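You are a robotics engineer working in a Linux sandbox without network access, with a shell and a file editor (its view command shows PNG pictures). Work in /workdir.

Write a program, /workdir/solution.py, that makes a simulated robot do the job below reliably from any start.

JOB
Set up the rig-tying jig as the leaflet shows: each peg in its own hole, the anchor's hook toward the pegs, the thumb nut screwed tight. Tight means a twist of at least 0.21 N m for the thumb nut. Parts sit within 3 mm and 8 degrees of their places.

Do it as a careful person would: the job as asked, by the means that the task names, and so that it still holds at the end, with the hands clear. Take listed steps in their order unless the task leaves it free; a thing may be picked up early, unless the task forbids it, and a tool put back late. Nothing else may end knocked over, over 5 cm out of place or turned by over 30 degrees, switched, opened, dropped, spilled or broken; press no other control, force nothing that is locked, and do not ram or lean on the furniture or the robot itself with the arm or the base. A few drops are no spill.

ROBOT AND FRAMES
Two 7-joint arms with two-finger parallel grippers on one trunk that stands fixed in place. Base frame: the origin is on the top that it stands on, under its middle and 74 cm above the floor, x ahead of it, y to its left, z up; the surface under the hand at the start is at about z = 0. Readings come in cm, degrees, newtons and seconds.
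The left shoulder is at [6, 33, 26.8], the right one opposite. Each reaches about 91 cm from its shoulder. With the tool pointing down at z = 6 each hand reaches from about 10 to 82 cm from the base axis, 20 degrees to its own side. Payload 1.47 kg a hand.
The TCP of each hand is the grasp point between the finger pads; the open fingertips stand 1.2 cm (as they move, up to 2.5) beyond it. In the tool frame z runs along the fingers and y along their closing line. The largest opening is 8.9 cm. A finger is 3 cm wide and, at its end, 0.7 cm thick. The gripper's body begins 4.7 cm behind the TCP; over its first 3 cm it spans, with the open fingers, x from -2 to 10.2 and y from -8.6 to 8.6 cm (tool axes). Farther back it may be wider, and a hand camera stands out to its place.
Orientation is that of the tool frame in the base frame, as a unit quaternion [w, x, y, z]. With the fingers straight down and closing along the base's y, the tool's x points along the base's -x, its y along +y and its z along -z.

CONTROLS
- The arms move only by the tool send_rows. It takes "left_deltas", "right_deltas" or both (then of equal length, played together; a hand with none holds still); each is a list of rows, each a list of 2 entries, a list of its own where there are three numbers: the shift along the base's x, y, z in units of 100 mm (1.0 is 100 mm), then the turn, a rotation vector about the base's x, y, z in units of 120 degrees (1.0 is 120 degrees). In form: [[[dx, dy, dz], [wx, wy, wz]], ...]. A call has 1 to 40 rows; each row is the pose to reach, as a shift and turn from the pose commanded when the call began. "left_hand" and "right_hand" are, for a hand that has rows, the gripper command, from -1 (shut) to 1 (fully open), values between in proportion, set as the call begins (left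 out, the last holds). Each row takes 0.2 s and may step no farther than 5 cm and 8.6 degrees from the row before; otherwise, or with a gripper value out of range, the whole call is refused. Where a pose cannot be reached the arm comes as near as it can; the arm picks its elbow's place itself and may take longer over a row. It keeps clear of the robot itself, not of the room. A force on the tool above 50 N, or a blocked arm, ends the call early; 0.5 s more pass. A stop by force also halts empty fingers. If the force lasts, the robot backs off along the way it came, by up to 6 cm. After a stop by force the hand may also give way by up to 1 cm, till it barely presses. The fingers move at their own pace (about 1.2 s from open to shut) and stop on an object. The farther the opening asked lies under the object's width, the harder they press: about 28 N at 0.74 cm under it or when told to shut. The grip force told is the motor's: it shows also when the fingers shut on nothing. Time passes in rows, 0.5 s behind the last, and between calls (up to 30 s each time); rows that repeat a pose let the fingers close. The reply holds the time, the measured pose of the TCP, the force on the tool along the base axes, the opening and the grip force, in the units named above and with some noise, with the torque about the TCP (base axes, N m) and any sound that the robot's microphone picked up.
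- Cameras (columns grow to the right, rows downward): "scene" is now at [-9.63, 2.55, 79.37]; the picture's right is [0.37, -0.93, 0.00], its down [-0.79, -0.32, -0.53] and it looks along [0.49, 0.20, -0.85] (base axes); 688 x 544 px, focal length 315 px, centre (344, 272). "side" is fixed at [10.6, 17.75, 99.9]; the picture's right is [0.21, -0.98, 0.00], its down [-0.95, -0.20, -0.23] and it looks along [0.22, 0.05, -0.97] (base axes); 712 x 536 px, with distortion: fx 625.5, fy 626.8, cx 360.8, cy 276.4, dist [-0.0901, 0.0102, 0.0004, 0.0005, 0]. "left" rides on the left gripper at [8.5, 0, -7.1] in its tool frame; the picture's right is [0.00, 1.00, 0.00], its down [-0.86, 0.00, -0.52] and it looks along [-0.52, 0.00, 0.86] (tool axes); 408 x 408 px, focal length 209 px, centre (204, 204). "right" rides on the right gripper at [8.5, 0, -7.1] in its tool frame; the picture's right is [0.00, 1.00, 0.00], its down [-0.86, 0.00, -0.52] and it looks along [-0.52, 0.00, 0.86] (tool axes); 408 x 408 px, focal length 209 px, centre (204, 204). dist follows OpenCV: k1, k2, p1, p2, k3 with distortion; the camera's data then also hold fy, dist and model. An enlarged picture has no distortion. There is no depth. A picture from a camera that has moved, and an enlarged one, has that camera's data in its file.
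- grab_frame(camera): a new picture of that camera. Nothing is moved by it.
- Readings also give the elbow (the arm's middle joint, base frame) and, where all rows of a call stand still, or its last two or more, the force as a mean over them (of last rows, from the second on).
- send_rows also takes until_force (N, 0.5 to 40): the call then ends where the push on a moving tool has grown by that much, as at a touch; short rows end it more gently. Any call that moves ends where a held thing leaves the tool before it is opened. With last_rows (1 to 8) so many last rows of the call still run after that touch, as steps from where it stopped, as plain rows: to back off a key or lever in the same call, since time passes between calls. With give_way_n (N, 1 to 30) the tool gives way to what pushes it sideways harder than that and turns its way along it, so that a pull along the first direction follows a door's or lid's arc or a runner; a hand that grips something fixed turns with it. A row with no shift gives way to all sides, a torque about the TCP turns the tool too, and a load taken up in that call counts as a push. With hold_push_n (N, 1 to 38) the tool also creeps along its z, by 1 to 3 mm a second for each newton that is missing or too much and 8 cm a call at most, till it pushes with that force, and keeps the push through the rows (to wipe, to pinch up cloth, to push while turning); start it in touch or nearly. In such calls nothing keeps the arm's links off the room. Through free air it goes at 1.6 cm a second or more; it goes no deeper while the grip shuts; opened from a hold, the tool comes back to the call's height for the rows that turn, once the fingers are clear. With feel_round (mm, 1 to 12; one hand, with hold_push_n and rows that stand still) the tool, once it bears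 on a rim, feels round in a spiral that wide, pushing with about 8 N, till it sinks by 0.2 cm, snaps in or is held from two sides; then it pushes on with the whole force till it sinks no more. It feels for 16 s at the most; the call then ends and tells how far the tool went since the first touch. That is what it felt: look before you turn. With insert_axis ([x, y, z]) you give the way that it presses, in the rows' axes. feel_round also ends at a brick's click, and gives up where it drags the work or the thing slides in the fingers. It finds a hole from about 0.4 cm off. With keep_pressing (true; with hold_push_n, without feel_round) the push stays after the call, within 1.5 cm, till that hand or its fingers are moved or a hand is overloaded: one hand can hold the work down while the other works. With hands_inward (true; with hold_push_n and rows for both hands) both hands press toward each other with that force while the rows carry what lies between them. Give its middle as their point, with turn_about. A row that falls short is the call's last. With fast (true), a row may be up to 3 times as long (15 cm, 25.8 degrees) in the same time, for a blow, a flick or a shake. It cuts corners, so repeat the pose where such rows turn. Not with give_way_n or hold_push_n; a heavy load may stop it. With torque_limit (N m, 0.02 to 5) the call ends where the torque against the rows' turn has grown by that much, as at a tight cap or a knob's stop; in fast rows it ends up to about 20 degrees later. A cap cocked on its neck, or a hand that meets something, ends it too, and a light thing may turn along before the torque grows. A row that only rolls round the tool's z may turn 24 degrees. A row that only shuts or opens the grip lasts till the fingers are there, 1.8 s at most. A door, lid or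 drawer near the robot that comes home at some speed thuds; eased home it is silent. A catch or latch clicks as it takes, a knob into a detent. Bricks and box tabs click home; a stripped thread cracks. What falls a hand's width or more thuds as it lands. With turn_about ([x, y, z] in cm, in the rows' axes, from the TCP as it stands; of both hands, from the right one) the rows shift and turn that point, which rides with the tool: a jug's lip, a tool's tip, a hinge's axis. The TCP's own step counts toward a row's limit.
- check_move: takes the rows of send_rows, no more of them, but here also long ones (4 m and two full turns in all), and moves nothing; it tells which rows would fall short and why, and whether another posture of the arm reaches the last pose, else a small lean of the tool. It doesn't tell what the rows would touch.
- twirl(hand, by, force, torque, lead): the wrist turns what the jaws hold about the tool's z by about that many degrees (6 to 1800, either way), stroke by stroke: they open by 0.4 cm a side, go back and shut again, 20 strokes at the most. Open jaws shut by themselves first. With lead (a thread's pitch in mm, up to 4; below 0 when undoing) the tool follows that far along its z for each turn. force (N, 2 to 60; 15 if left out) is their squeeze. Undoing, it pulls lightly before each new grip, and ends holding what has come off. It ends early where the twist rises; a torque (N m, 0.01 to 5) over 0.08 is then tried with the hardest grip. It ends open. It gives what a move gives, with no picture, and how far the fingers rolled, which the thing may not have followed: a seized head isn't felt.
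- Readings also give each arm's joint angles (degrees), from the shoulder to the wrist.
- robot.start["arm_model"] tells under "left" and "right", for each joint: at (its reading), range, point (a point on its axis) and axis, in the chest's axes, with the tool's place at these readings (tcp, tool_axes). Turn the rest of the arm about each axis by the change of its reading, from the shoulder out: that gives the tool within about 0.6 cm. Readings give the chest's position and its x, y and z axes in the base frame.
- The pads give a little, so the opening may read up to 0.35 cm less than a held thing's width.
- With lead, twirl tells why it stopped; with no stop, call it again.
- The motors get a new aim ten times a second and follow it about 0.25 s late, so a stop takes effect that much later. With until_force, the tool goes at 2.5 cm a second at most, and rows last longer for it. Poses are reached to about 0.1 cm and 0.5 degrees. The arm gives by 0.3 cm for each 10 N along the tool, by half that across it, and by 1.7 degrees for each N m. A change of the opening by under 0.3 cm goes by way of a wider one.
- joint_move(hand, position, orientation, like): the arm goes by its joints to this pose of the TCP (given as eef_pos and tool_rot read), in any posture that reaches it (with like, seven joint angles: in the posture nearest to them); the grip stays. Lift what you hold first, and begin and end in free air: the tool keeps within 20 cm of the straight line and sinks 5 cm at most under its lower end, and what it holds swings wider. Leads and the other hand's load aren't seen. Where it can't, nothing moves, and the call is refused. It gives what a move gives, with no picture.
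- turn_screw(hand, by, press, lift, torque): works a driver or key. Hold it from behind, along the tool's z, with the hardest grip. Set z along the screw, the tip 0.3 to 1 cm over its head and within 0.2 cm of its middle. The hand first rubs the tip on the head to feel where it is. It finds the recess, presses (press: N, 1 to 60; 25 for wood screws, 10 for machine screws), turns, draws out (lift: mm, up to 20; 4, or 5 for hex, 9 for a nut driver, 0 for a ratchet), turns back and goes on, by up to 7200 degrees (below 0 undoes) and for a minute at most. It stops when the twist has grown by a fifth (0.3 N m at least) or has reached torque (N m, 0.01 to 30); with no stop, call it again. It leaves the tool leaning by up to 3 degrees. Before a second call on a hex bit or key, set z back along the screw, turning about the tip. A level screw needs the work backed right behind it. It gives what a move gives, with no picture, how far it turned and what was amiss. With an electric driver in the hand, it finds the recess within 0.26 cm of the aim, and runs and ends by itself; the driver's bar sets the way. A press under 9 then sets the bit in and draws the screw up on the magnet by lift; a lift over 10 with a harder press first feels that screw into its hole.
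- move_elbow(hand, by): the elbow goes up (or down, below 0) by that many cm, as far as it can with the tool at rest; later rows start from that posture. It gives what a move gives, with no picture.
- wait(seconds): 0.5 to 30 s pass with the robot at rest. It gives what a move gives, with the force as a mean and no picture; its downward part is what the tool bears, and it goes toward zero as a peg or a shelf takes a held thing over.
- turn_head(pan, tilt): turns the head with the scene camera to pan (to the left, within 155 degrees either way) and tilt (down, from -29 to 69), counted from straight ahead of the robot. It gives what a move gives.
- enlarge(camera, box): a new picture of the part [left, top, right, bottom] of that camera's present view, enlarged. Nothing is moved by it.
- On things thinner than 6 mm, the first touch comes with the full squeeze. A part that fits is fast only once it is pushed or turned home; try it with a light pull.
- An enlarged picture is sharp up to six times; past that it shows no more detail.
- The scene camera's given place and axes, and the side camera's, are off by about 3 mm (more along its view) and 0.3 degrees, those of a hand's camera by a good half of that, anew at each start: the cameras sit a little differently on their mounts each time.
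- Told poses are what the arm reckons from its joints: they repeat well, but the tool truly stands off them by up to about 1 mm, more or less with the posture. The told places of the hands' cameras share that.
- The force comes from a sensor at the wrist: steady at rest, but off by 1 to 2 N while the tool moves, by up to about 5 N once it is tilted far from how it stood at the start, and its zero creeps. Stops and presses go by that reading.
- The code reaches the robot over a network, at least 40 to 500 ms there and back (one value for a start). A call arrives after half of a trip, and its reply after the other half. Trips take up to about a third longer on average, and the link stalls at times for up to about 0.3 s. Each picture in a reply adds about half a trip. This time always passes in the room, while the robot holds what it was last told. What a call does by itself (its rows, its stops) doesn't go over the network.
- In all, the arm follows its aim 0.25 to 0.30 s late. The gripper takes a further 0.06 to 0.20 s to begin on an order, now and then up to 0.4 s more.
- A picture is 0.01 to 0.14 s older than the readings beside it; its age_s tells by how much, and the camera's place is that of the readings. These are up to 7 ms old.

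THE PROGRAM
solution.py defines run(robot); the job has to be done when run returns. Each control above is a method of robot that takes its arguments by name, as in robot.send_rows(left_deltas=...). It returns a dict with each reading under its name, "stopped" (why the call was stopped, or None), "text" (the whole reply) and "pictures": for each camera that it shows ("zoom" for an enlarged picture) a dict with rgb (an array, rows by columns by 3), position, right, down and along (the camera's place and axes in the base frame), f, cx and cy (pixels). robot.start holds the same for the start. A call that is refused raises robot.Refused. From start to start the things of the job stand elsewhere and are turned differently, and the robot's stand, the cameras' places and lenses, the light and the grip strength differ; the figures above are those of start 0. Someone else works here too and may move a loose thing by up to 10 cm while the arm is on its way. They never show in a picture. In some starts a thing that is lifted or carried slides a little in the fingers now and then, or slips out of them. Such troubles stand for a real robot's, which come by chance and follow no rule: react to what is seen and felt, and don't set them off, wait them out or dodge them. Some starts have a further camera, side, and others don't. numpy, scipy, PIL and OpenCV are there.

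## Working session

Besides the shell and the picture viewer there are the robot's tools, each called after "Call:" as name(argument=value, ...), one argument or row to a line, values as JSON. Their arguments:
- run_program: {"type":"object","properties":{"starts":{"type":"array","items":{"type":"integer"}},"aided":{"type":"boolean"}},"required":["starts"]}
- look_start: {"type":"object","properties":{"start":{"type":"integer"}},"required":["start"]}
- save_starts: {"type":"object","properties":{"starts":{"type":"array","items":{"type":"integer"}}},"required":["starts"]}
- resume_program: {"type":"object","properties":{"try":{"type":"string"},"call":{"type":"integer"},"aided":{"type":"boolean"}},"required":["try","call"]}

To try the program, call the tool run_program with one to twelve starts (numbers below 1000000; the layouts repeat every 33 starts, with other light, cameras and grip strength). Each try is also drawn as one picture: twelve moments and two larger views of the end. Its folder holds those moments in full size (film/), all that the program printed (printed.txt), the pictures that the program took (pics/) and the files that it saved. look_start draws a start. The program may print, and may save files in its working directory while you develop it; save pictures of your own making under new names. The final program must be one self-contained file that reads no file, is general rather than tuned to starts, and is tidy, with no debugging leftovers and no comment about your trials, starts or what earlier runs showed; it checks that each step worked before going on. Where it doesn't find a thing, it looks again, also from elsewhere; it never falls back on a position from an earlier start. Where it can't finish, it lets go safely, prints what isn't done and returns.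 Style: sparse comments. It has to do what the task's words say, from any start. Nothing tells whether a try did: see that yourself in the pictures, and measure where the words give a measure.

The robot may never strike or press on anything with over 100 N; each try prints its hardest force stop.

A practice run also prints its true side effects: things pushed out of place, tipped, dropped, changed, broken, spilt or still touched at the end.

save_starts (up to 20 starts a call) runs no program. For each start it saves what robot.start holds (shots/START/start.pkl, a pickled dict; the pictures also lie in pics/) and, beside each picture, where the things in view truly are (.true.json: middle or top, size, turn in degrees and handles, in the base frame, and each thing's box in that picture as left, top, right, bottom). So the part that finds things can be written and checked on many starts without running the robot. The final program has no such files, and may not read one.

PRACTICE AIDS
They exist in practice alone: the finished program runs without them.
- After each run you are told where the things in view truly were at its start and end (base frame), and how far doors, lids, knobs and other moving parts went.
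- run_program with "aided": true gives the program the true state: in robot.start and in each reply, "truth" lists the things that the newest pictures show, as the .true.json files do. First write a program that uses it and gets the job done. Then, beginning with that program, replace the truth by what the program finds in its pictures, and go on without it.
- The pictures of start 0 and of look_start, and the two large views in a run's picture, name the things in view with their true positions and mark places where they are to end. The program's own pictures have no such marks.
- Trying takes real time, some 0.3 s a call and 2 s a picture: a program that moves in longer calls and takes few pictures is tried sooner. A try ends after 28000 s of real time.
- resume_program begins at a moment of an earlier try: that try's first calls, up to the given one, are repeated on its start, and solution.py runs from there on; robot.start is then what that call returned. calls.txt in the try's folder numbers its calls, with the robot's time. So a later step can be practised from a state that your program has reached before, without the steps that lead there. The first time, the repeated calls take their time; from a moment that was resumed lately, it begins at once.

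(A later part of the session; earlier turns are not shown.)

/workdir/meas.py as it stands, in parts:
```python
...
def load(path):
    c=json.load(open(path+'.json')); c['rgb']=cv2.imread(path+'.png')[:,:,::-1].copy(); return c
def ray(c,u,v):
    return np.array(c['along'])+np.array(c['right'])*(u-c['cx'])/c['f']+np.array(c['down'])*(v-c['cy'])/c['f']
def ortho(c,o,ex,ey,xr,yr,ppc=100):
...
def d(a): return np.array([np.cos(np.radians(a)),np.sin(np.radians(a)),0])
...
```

```bash
cd /workdir; grep -v -e '^send_rows' runs/007_start6/printed.txt | sed 's/joint_move {.*}/JM/' | cut -c1-260
```

```text
JM 5.5s None []
    [-0. -0.  0.] [63.9, -15.7, -153.2, 104.9, -2.3, 60.2, 1.8] 3.7
  want [  70  -15 -160  105    0   60    0]
GAPS own 9.2 other 49.0 mast 21.4 [  63.9  -15.7 -153.2  104.9   -2.3   60.2    1.8] [ 6.  86.9 19.5]
    [ 0. -0. -0.] [66.2, -16.9, -37.0, 120.5, -10.6, 73.6, -146.6]
JM 10.2s None []
    [ 0.  0. -0.] [78.3, 27.8, -5.1, 101.4, 2.8, 51.0, 102.0] 11.7
  want [ 77.7  27.7  -4.5 101.6   2.7  50.8 102. ]
GAPS own 9.4 other 6.9 mast 10.3 [ 78.3  27.8  -5.1 101.4   2.8  51.  102. ] [22. 22. 10.]
    [ 7.1 -4.4 -0. ] [83.1, 31.7, -3.4, 95.2, 2.0, 53.3, 108.9]
['right hand out of reach, approached as far as the arm can: row 6 (row 6: the arm would meet the other arm; short by 1.5 cm and 0.0 degrees)']
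GAPS own 9.6 other 0.3 mast 7.1 [ 83.1  31.7  -3.4  95.2   2.   53.3 108.9] [16.1 25.6 10. ]
    [0.  0.  0.1] [77.7, 27.7, -4.5, 101.4, 2.6, 50.9, 102.0]
JM 10.0s None []
    [-0.  0. -0.] [74.2, 27.8, -0.4, 101.4, 0.4, 51.0, -166.5] 23.4
  want [  77.8   27.7   -4.6  101.6    2.7   50.8 -168. ]
GAPS own 9.1 other 7.2 mast 11.1 [  74.2   27.8   -0.4  101.4    0.4   51.  -166.5] [22. 22. 10.]
    [ 7.8 -4.8  0. ] [79.7, 31.2, -0.3, 95.8, 0.3, 53.1, -160.8]
["right hand out of reach, approached as far as the arm can: row 5 (row 5: the arm would meet the robot's body; short by 0.9 cm and 0.0 degrees)"]
GAPS own 9.0 other 1.2 mast 8.1 [  79.7   31.2   -0.3   95.8    0.3   53.1 -160.8] [16.8 25.2 10. ]
    [-0.1 -0.   0. ] [74.2, 27.7, -0.5, 101.5, 0.6, 50.9, -166.6]
JM 9.3s None []
    [-0.  0. -0.] [47.7, 61.8, 35.1, 64.4, 4.7, 49.5, 100.8] 34.4
  want [ 46.8  62.5  36.9  64.1   2.2  49.9 102. ]
GAPS own 8.8 other 10.1 mast 14.3 [ 47.7  61.8  35.1  64.4   4.7  49.5 100.8] [24. 38.  8.]
    [ 7.1 -0.  -0. ] [50.6, 55.8, 35.6, 77.0, 6.3, 40.0, 104.9]
["right hand out of reach, approached as far as the arm can: row 6 (row 6: the arm would meet the robot's body; short by 1.1 cm and 0.0 degrees)"]
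GAPS own 9.0 other 2.4 mast 14.3 [ 50.6  55.8  35.6  77.    6.3  40.  104.9] [16.1 38.   8. ]
    [-0.  -0.1  0. ] [48.1, 61.3, 34.1, 64.6, 6.0, 49.5, 100.1]
JM 4.5s None []
    [ 0. -0.  0.] [53.1, -12.5, 9.0, 153.5, 3.4, 38.8, 59.1] 43.0
  want [ 54.7 -12.3   7.5 153.5   2.5  38.7  60. ]
GAPS own 8.9 other 27.8 mast 11.9 [ 53.1 -12.5   9.  153.5   3.4  38.8  59.1] [22. -3. 10.]
    [ 2.4 -0.3 -0.1] [65.2, -16.5, 27.1, 155.9, 12.0, 39.4, 82.0]
["right hand out of reach, approached as far as the arm can: row 12 (row 12: the arm would meet the robot's body; short by 0.9 cm and 0.0 degrees)"]
GAPS own 9.1 other 20.1 mast -3.2 [ 65.2 -16.5  27.1 155.9  12.   39.4  82. ] [ 5.3 -0.3  9.9]
    [ 0.  -0.   0.1] [50.6, -12.7, 11.4, 153.4, 4.4, 39.1, 58.3]
JM 6.8s None []
    [ 0.  0. -0.] [55.2, -12.2, 7.0, 153.4, 2.3, 38.8, -119.8] 57.4
  want [  54.6  -12.3    7.6  153.5    2.6   38.7 -120. ]
GAPS own 8.9 other 27.8 mast 7.7 [  55.2  -12.2    7.   153.4    2.3   38.8 -119.8] [22. -3. 10.]
    [ 7.6 -1.2 -0. ] [64.5, -16.8, 18.3, 156.9, 8.2, 39.4, -104.2]
["right hand out of reach, approached as far as the arm can: row 9 (row 9: the arm would meet the robot's body; short by 1.8 cm and 0.0 degrees)"]
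GAPS own 9.0 other 22.4 mast -1.4 [  64.5  -16.8   18.3  156.9    8.2   39.4 -104.2] [10.6 -1.2 10. ]
    [-0.1 -0.   0. ] [55.0, -12.3, 7.2, 153.4, 2.4, 38.9, -119.7]
JM 6.1s None []
    [0.1 0.  0. ] [64.1, -15.4, -153.5, 105.3, -2.0, 59.8, 1.3] 70.9
  want [  70  -15 -160  105    0   60    0]
GAPS own 9.3 other 48.7 mast 21.5 [  64.1  -15.4 -153.5  105.3   -2.    59.8    1.3] [  6.2 -86.9  19.5]
grab_frame {'camera': 'scene'} 1.9s None ['scene']
    [0. 0. 0.] [63.7, -15.7, -153.0, 104.9, -2.4, 60.1, 1.8]
JM 5.1s None []
    [-0.   0.  -0.1] [0.0, -36.7, 0.0, 171.9, -0.2, 44.7, 0.4] 77.8
  want [ -0.  -36.6   0.  171.7   0.   44.9   0. ]
GAPS own 6.9 other 44.5 mast 17.0 [  0.  -36.7   0.  171.9  -0.2  44.7   0.4] [30.  33.   9.9]
    [9.9 0.  0.2] [47.6, -115.9, -58.6, 181.0, -57.8, 115.3, 48.9]
['left hand out of reach, approached as far as the arm can: row 8 (row 8: joint 2, 4 at its end (1 is at the shoulder); short by 1.4 cm and 0.0 degrees)']
GAPS own 1.1 other 46.8 mast 19.6 [  47.6 -115.9  -58.6  181.   -57.8  115.3   48.9] [19.9 33.  10.2]
    [-0.   0.  -0.1] [68.5, -90.8, -69.4, 164.3, -69.9, 96.5, 53.9]
JM 5.3s None []
    [ 0. -0. -0.] [0.8, -36.6, -1.0, 171.7, -0.8, 44.9, -89.3] 88.9
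  want [ -0.  -36.6   0.  171.7   0.   44.9 -90. ]
GAPS own 7.0 other 44.5 mast 17.1 [  0.8 -36.6  -1.  171.7  -0.8  44.9 -89.3] [30. 33. 10.]
    [10.   0.   0.1] [47.8, -115.7, -58.6, 181.1, -58.2, 115.1, -41.0]
['left hand out of reach, approached as far as the arm can: row 8 (row 8: joint 2, 4 at its end (1 is at the shoulder); short by 1.4 cm and 0.0 degrees)']
GAPS own 1.8 other 46.8 mast 19.6 [  47.8 -115.7  -58.6  181.1  -58.2  115.1  -41. ] [20.  33.  10.1]
    [-0.  0. -0.] [68.6, -91.0, -69.1, 164.4, -70.0, 96.7, -35.9]
JM 3.7s None []
    [ 0. -0. -0.] [2.0, -1.8, -1.8, 142.7, -0.2, 74.1, 0.3] 98.4
  want [ -0.   -1.8   0.  142.7  -0.   74.1   0. ]
GAPS own 9.3 other 44.5 mast 18.1 [  2.   -1.8  -1.8 142.7  -0.2  74.1   0.3] [30. 33. 10.]
    [ 6.9 -0.  -0. ] [-0.1, -29.4, 0.4, 167.6, 0.0, 76.8, 0.0]
["left hand out of reach, approached as far as the arm can: row 10 (row 10: the arm would meet the robot's body; short by 1.3 cm and 0.0 degrees)"]
GAPS own 3.9 other 44.5 mast 17.1 [ -0.1 -29.4   0.4 167.6   0.   76.8   0. ] [16.9 33.  10. ]
    [0.1 0.  0. ] [-0.2, -1.6, 0.3, 142.4, -0.1, 74.2, 0.1]
JM 5.9s None []
    [-0.  0.  0.] [83.7, -14.7, -83.2, 142.3, -11.8, 75.7, -168.2] 110.7
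  want [  83.4  -14.6  -82.9  142.4  -11.8   75.5 -168. ]
GAPS own 9.1 other 51.5 mast 24.2 [  83.7  -14.7  -83.2  142.3  -11.8   75.7 -168.2] [30. 33. 10.]
    [ 7.  -0.  -0.1] [50.0, -45.4, -55.3, 165.8, -26.3, 84.5, -151.7]
["left hand out of reach, approached as far as the arm can: row 10 (row 10: the arm would meet the robot's body; short by 1.3 cm and 0.0 degrees)"]
GAPS own 0.0 other 47.0 mast 19.8 [  50.   -45.4  -55.3  165.8  -26.3   84.5 -151.7] [17.  33.   9.9]
    [0.1 0.1 0. ] [86.5, -23.8, -85.6, 141.7, -18.9, 78.1, -160.8]
JM 5.8s None []
    [-0. -0.  0.] [0.6, 16.2, -0.5, 127.5, 0.1, 91.1, -0.1] 123.0
  want [ -0.   16.5   0.  127.3  -0.   91.2   0. ]
GAPS own 9.3 other 44.5 mast 18.2 [  0.6  16.2  -0.5 127.5   0.1  91.1  -0.1] [30. 33. 10.]
    [ 6.6 -0.  -0. ] [0.6, -4.3, -0.5, 155.1, 0.0, 84.4, 0.0]
["left hand out of reach, approached as far as the arm can: row 10 (row 10: the arm would meet the robot's body; short by 0.9 cm and 0.0 degrees)"]
GAPS own 3.4 other 44.5 mast 18.2 [  0.6  -4.3  -0.5 155.1   0.   84.4   0. ] [16.6 33.  10. ]
    [0.1 0.1 0. ] [0.5, 16.7, -0.6, 127.0, 0.1, 91.6, -0.2]
```

```bash
cd /workdir; cat > m2.py <<'E'
from meas import *
D='runs/005_start11/pics/'
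from scipy.optimize import least_squares
# blobs in the three top views, back-projected to z=3.2
for n in ('044','045','046'):
    c=load(D+n+'_zoom'); g=c['rgb'].mean(2); m=(g<130).astype('u1')
    N,L,S,C=cv2.connectedComponentsWithStats(m)
    for i in range(1,N):
        if 150<S[i,4]<1300 and .7<S[i,2]/S[i,3]<1.4 and S[i,4]>.7*S[i,2]*S[i,3]:
            r=ray(c,C[i,0]+.5,C[i,1]+.5); t=(3.2-c['position'][2])/r[2]; p=c['position']+t*r
            print(n,p[:2]-[30.2,3], 'dia %.3f side %.3f'%(2*np.sqrt(S[i,4]/np.pi)*t/c['f'],np.sqrt(S[i,4])*t/c['f']))
a=ortho(load(D+'046_zoom'),[30.2,3,3.2],d(-90),d(0),(0,20),(-7,7),48); b=ortho(load(D+'044_zoom'),[30.2,3,3.2],d(-90),d(0),(-20,0),(-7,7),48)
c=load('runs/006_start6/pics/017_side')
e=ortho(load(D+'043_right'),[30.2,3,2.6],d(-90),d(0),(-36,28),(-14,22),30)
cv2.imwrite('v/a.png',np.vstack([np.hstack([b,a]),e[:,:1920]]))
E
python3 m2.py
```

```text
044 [-2.839  8.437] dia 0.861 side 0.763
044 [-2.846 12.039] dia 0.860 side 0.762
044 [-2.826  1.242] dia 0.864 side 0.766
044 [-2.832  4.838] dia 0.858 side 0.760
044 [-0.046 15.846] dia 1.659 side 1.471
044 [2.772 1.251] dia 0.854 side 0.757
044 [2.765 4.848] dia 0.870 side 0.771
044 [2.765 8.452] dia 0.860 side 0.762
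044 [ 2.756 12.05 ] dia 0.858 side 0.760
045 [-2.838  8.442] dia 0.860 side 0.762
045 [-2.818 -5.951] dia 0.860 side 0.762
045 [-2.824 -2.354] dia 0.858 side 0.760
045 [-2.828  1.248] dia 0.867 side 0.769
045 [-2.831  4.843] dia 0.857 side 0.760
045 [ 2.777 -5.941] dia 0.870 side 0.771
045 [ 2.774 -2.344] dia 0.862 side 0.764
045 [2.77  1.258] dia 0.857 side 0.759
045 [2.763 4.855] dia 0.869 side 0.770
045 [2.763 8.458] dia 0.863 side 0.764
046 [-2.824 -5.95 ] dia 0.857 side 0.759
046 [-2.827 -2.352] dia 0.860 side 0.762
046 [-0.036 -9.533] dia 1.208 side 1.071
046 [ 2.775 -5.939] dia 0.866 side 0.767
046 [ 2.773 -2.342] dia 0.859 side 0.761
```

View /workdir/v/a.png

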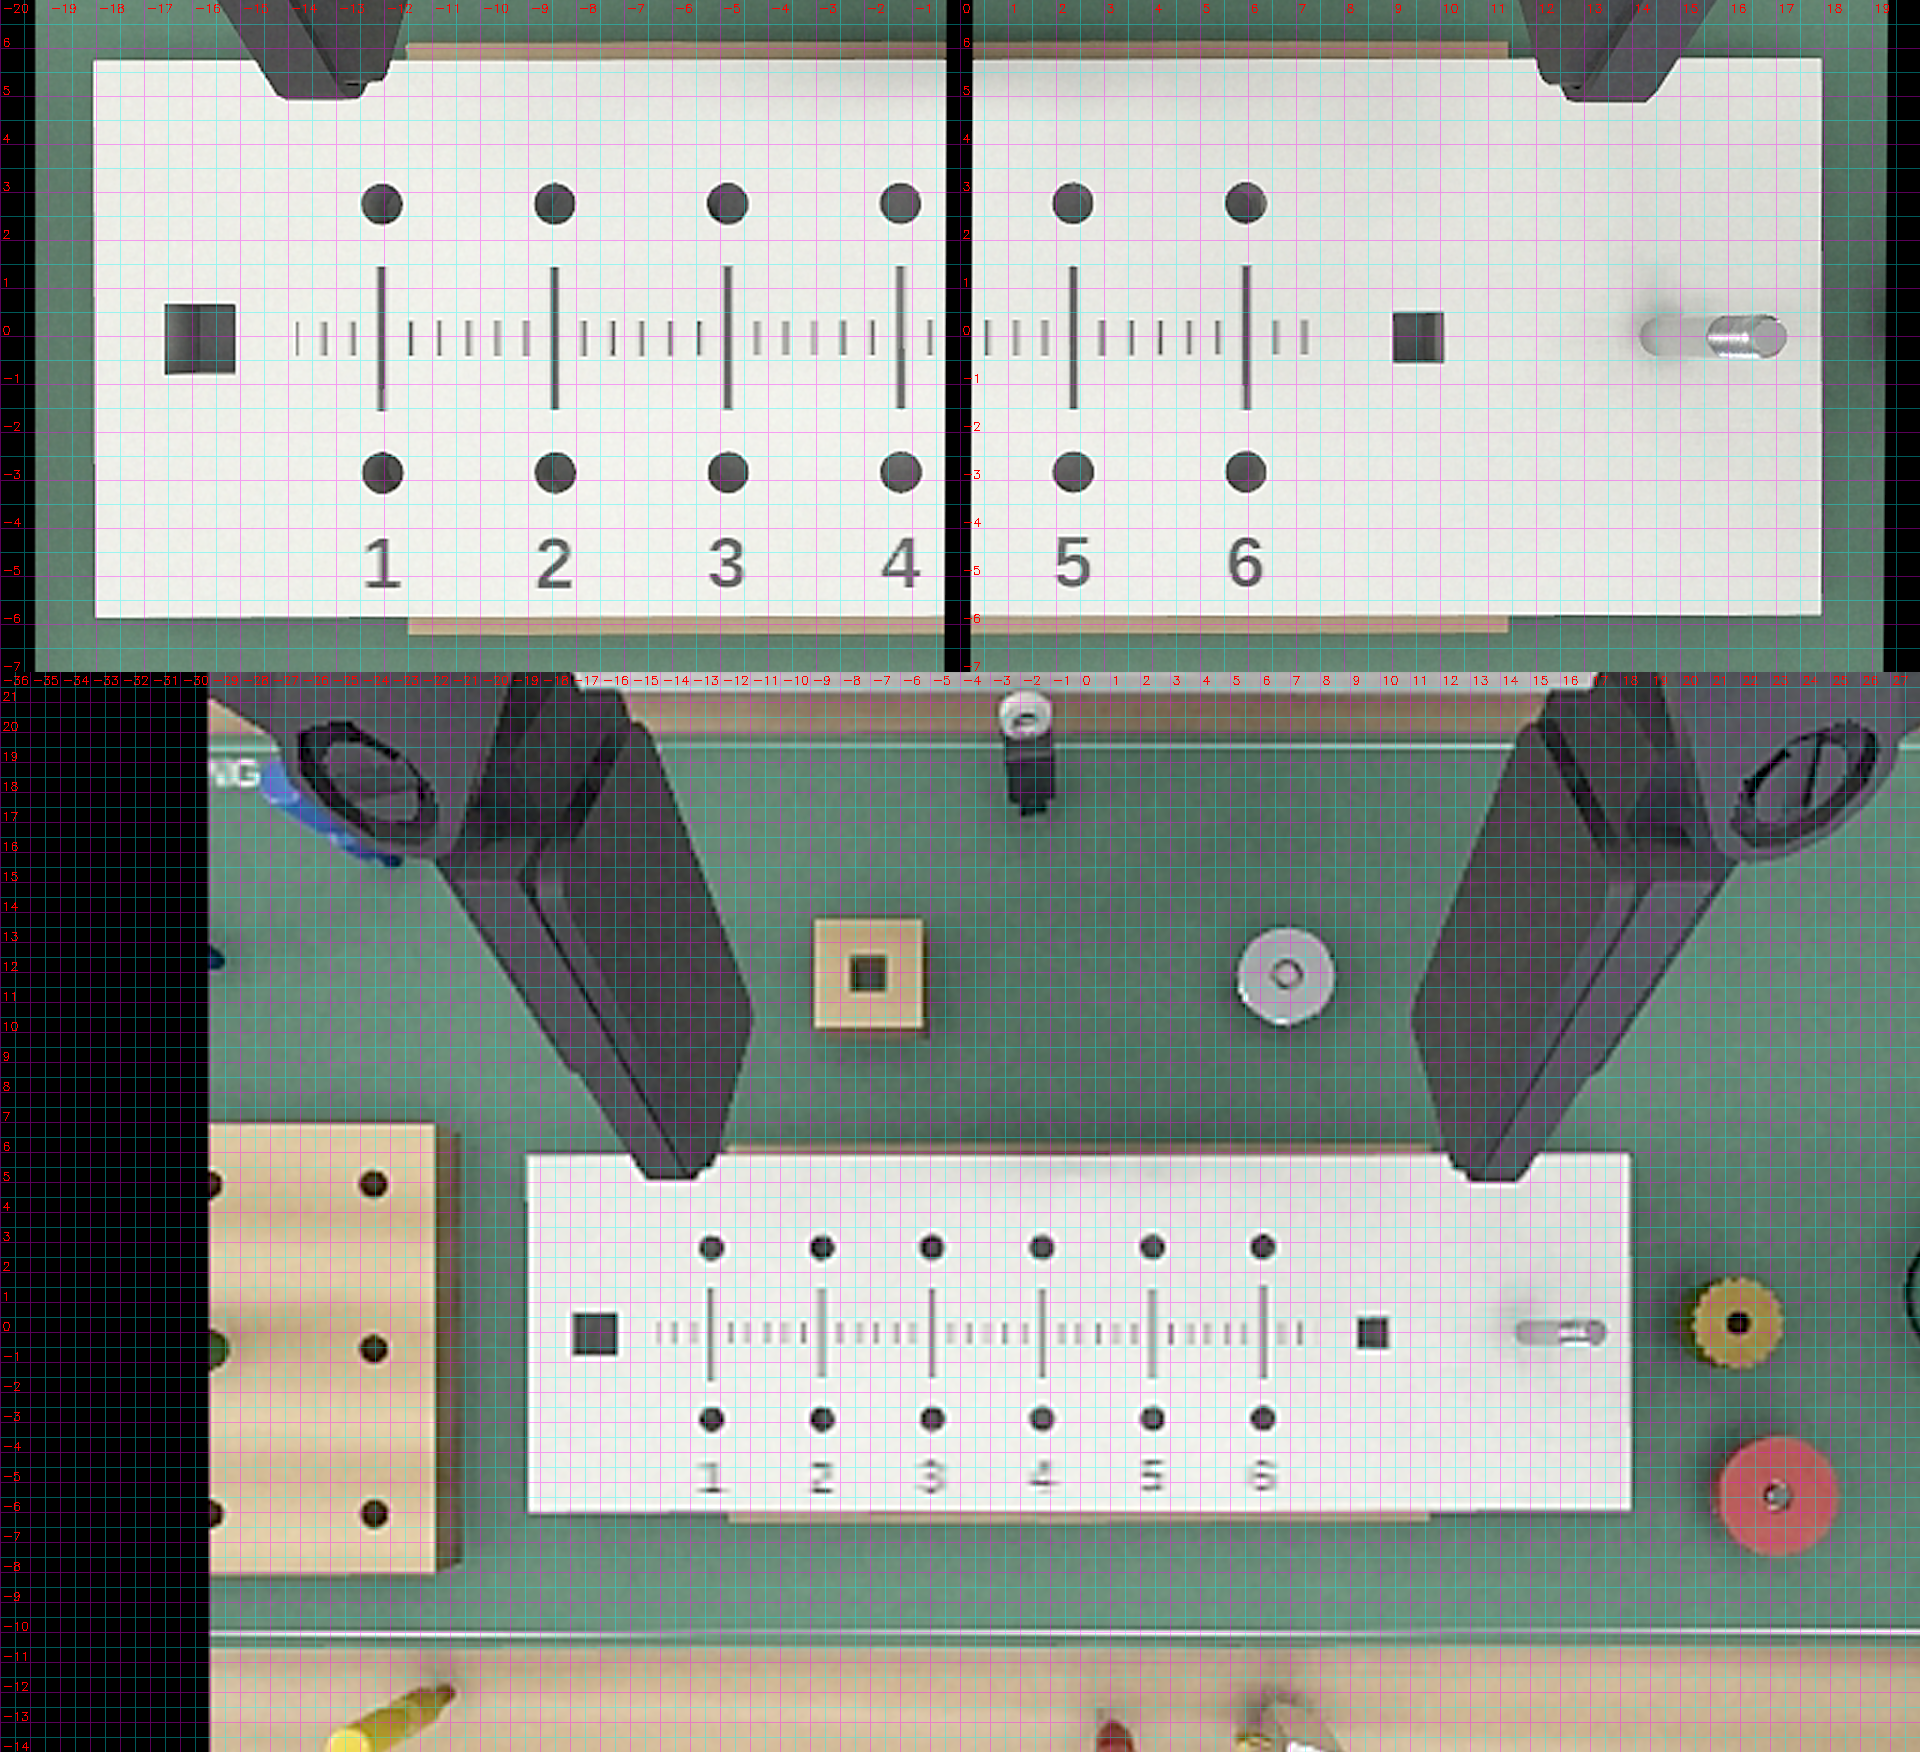

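```bash
cd /workdir; ls; cat src/a_base.py; cat src/b_arm.py
```

```text
k0.py
m1.py
m2.py
meas.py
mont.py
pics
probe_lib.py
runs
shots
solution.py
src
start0
summ.py
t_arm.py
t_park.py
tile.py
v
"""Sets up the rig-tying jig after its leaflet. Lengths in cm, angles in degrees, poses as 4x4 matrices."""
import itertools
from types import SimpleNamespace

import cv2
import numpy as np
from scipy.optimize import least_squares
from scipy.spatial.transform import Rotation

X, Y, Z = np.eye(3)
HANDS = ("left", "right")


class Trouble(Exception):
    """A step did not work out; it may be tried again."""


# ---------------------------------------------------------------- geometry

def unit(v):
    return v / np.maximum(np.linalg.norm(v, axis=-1, keepdims=True), 1e-12)


def shift(x=0.0, y=0.0, z=0.0):
    pose = np.eye(4)
    pose[:3, 3] = x, y, z
    return pose


def turn(axis, angle, about=(0.0, 0.0, 0.0)):
    """Turn(s) about a line; angle may be an array."""
    a = np.radians(np.asarray(angle, float))[..., None, None]
    k = np.cross(np.eye(3), axis)
    rot = np.eye(3) + np.sin(a) * k + (1 - np.cos(a)) * (k @ k)
    pose = np.zeros(rot.shape[:-2] + (4, 4))
    pose[..., :3, :3], pose[..., :3, 3], pose[..., 3, 3] = rot, about - rot @ about, 1
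    return pose


def frame(point, z, x):
    """The pose at point with this z axis and its x axis as near to x as can be."""
    z = unit(np.asarray(z, float))
    y = unit(np.cross(z, x))
    pose = np.eye(4)
    pose[:3] = np.column_stack([np.cross(y, z), y, z, point])
    return pose


def nudge(pose, step, about):
    """Shifts a pose by step[:3] and turns it about a point by the vector step[3:] (radians)."""
    move = np.eye(4)
    move[:3, :3] = Rotation.from_rotvec(step[3:6]).as_matrix()
    move[:3, 3] = about - move[:3, :3] @ about + step[:3]
    return move @ pose


def carry(pose, points):
    return np.asarray(points) @ np.swapaxes(pose[..., :3, :3], -1, -2) + (
        pose[..., None, :3, 3] if np.ndim(points) > 1 else pose[..., :3, 3])


def inverse(pose):
    return np.linalg.inv(pose)


def angle_between(a, b):
    return np.degrees(np.arccos(np.clip(np.sum(unit(a) * unit(b), -1), -1, 1)))


def turn_between(a, b):
    return Rotation.from_matrix(b[:3, :3] @ a[:3, :3].T).as_rotvec(degrees=True)


def heading(v):
    return np.degrees(np.arctan2(v[..., 1], v[..., 0]))


def wrap(angle, period=360.0):
    return (angle + period / 2) % period - period / 2


def balls(start, end, radius, count):
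    return np.column_stack([np.linspace(start, end, count), np.full(count, radius)])


DOWN = turn(Y, 180)
# ---------------------------------------------------------------- the robot's body

HOME = np.array([0.0, 0, 0, 90, 0, 90, 0])
# Balls (x, y, z, radius) round the right arm's links in the posture HOME, from its shoulder.
LINK_BALLS = (
    np.vstack([balls([0, 0, -24], [0, 0, -12], 4.7, 5), [[0, 0, -29.5, 7.0]]]),
    np.vstack([balls([0, -1, -8], [0, -2.5, 0], 4.8, 3), [[0, 2.5, 0, 4.8]]]),
    np.vstack([balls([0, 5, 0], [0, 8.5, 0], 4.9, 2), balls([0, 8.5, 4], [0, 8.5, 12], 4.7, 3),
               balls([0, 5, 12.5], [0, 0, 12.5], 4.8, 2), [[0, 0, 17, 4.7]]]),
    np.vstack([balls([0.5, 0.5, 21.5], [5.2, 3, 29.3], 4.6, 3), [[5.2, -1.5, 29.3, 4.5]]]),
    np.vstack([balls([5.2, -6.5, 29.3], [13, -7, 37], 4.4, 3), balls([14.5, -3, 37], [16, 1.5, 37], 4.5, 2),
               [[22, 0, 37, 4.3]]]),
    np.vstack([balls([26, 0, 37], [29, 0, 37], 4.3, 2), balls([31, -5, 37], [39.5, -7, 37], 3.6, 3)]),
    np.vstack([[[39.5, -1, 37, 3.9], [43, 0, 37, 4.3]], balls([47.1, 0, 38.5], [47.1, 0, 32], 4.1, 3)]),
)
MAST = np.vstack([[[0, 0, 0, 5.2], [0, 0, 4, 4.5], [4, 0, 9, 3.2]], balls([-1, 0, 9], [-8, 0, 75], 3.0, 18)])
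# Coarse balls round the hand, in the tool frame.
HAND_BALLS = np.vstack([
    [[0, 0, -16.5, 4.1], [8.9, 0, -8.2, 2.4], [5.5, 0, -10.5, 1.5], [-4.5, 0, -10, 2.7]],
    balls([0, -2, -12.5], [0, 2, -12.5], 3.8, 2), balls([0, -2.8, -7.8], [0, 2.8, -7.8], 3.6, 3),
    balls([0, -5.8, -5], [0, 5.8, -5], 1.7, 2), balls([0, -2.6, -2.5], [0, 2.6, -2.5], 2.0, 2),
    balls([0, -1.6, 0.9], [0, 1.6, 0.9], 1.9, 2)])
FULL_OPENING = 8.9
LENS = np.array([8.5, 0.0, -7.1])
LENS_AXES = np.array([[0, 1, 0], [-0.856, 0, -0.517], [-0.517, 0, 0.856]])


def finger_tip(opening):
    """How far the fingertips stand beyond the TCP; the fingers swing on links 5.5 cm long."""
    return np.sqrt(5.5 ** 2 - (opening / 2 - 0.85) ** 2) - 2.96


def hand_points(opening):
    """Fine balls round the hand at this opening, in the tool frame; the fingers' come first."""
    tip, inner = finger_tip(opening), opening / 2
    finger = [[x, inner + 0.35, tip - z, 0.35] for x in np.linspace(-1.25, 1.25, 5) for z in (0.35, 1, 1.8, 2.7, 3.6)]
    finger += [[x, inner + 0.9, tip - z, 0.45] for x in (-0.4, 0.4) for z in (1.2, 2, 3, 4)]
    finger += [[x, inner + 1.1, tip - 4.6, 0.7] for x in (-0.8, 0.8)]
    finger += [[0, inner + 1.1 + y, tip - 4.6 - z, 0.9] for y, z in ((1, 1), (2.2, 2), (3.3, 2.8))]
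    finger = np.array(finger)
    body = [[x, y, -5.9, 1.2] for x in (-1.5, 1.5) for y in np.linspace(-4.2, 4.2, 5)]
    body += [[x, y, z, 0.5] for x, z in ((7.6, -7.9), (9.4, -7.2), (10.2, -8.6)) for y in (-0.9, 0.9)]
    body += [[-5.2, y, z, 0.5] for y in (-1.4, 1.4) for z in (-8.7, -11.4)]
    return np.vstack([finger, finger * [1, -1, 1, 1], body, HAND_BALLS[[0, 2, 4, 5, 6, 7, 8]]])


def ball_gap(a, b):
    """Least gap between the sets of balls a (..., n, 4) and b (..., m, 4)."""
    apart = np.linalg.norm(a[..., :, None, :3] - b[..., None, :, :3], axis=-1)
    return (apart - a[..., :, None, 3] - b[..., None, :, 3]).min((-1, -2))


def carry_balls(pose, group):
    centres = carry(pose, group[:, :3])
    return np.concatenate([centres, np.broadcast_to(group[:, 3:], centres.shape[:-1] + (1,))], -1)


class Arm:
    """Kinematics and shape of one arm."""

    def __init__(self, start, hand):
        model = start["arm_model"][hand]
        self.range = np.array(model["range"])
        self.axis = unit(np.array(model["axis"]))
        self.point = np.array(model["point"]) + start["chest position"]
        tool = frame(np.add(model["tcp"], start["chest position"]), model["tool_axes"][2], model["tool_axes"][0])
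        links = self.links(2 * HOME - model["at"])
        self.axis = np.array([link[:3, :3] @ a for link, a in zip(links, self.axis)])
        self.point = np.array([carry(link, p) for link, p in zip(links, self.point)])
        self.tool = links[7] @ tool
        self.shoulder = self.point[1]
        self.side = 1 if hand == "right" else -1
        self.shape = [group * [1, self.side, 1, 1] + np.append(self.shoulder, 0) for group in LINK_BALLS]
        self.shape.append(carry_balls(self.tool, HAND_BALLS))

    def links(self, joints):
        moved = [np.broadcast_to(np.eye(4), np.shape(joints)[:-1] + (4, 4))]
        for i in range(7):
            moved.append(moved[-1] @ turn(self.axis[i], joints[..., i] - HOME[i], self.point[i]))
        return moved

    def pose(self, joints):
        return self.links(joints)[7] @ self.tool

    def body(self, joints):
        return [carry_balls(link, group) for link, group in zip(self.links(joints), self.shape)]

    def slack(self, joints):
        return np.minimum(joints - self.range[:, 0], self.range[:, 1] - joints).min(-1)

    def postures(self, pose, rolls=np.arange(-168.0, 169, 6)):
        """All joint angles that give this tool pose, at these angles of the last joint."""
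        sixth = pose @ inverse(self.tool) @ turn(self.axis[6], -rolls, self.point[6])
        wrist = carry(sixth, self.point[5]) - self.shoulder
        upper, fore = (self.point[3] - self.shoulder)[::2], (self.point[5] - self.point[3])[::2]
        a, b = np.linalg.norm(upper), np.linalg.norm(fore)
        bend = (np.sum(wrist ** 2, -1) - a * a - b * b) / (2 * a * b)
        elbow = np.degrees(np.arccos(np.clip(bend, -1, 1)) - np.arccos(upper @ fore / a / b))
        fourth = turn(self.axis[3], elbow, self.point[3])
        reach, along = unit(carry(fourth, self.point[5]) - self.shoulder), unit(wrist)
        forearm = fourth[:, :3, :3] @ X
        c = np.sum(forearm * reach, -1)
        normal = unit(forearm - c[:, None] * reach)
        hinge = sixth[:, :3, :3] @ Y
        lean = np.sum(hinge * along, -1)
        first = unit(hinge - lean[:, None] * along)
        swivel = -c * lean / np.sqrt(np.maximum((1 - c * c) * (1 - lean * lean), 1e-12))
        valid = (np.abs(bend) < 1) & (np.abs(swivel) < 1)
        found = []
        for way, flip in itertools.product((1, -1), repeat=2):
            n = swivel[:, None] * first + way * np.sqrt(np.maximum(1 - swivel ** 2, 0))[:, None] * np.cross(along, first)
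            third = np.stack([along, n, np.cross(along, n)], -1) @ np.stack([reach, normal, np.cross(reach, normal)], -2)
            rest = np.swapaxes(third @ fourth[:, :3, :3], 1, 2) @ sixth[:, :3, :3]
            joints = np.degrees(np.column_stack([
                self.side * np.arctan2(flip * third[:, 1, 2], flip * third[:, 0, 2]),
                flip * np.arccos(np.clip(third[:, 2, 2], -1, 1)),
                self.side * np.arctan2(flip * third[:, 2, 1], -flip * third[:, 2, 0]), np.radians(elbow),
                self.side * np.arctan2(rest[:, 2, 1], rest[:, 1, 1]), np.arctan2(rest[:, 0, 2], rest[:, 0, 0]),
                np.radians(rolls)])) + HOME * [1, 1, 1, 1, 1, 1, 0]
            joints[:, 5] = wrap(joints[:, 5])
            found.append(joints[valid & (self.slack(joints) > 0)])
        return np.vstack(found)

    def own_gap(self, body):
        trunk = np.concatenate(body[:3], -2)
        gaps = [ball_gap(np.concatenate(body[5:], -2), trunk), ball_gap(np.concatenate(body[6:], -2), body[3]),
                ball_gap(body[7], body[4]), ball_gap(np.concatenate(body[3:5], -2), np.concatenate(body[:2], -2)),
                ball_gap(body[7][..., 1:, :], body[5]) + 1.5, ball_gap(body[2][..., 2:, :], body[0]) + 1.5]
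        return np.min(gaps, 0)
```

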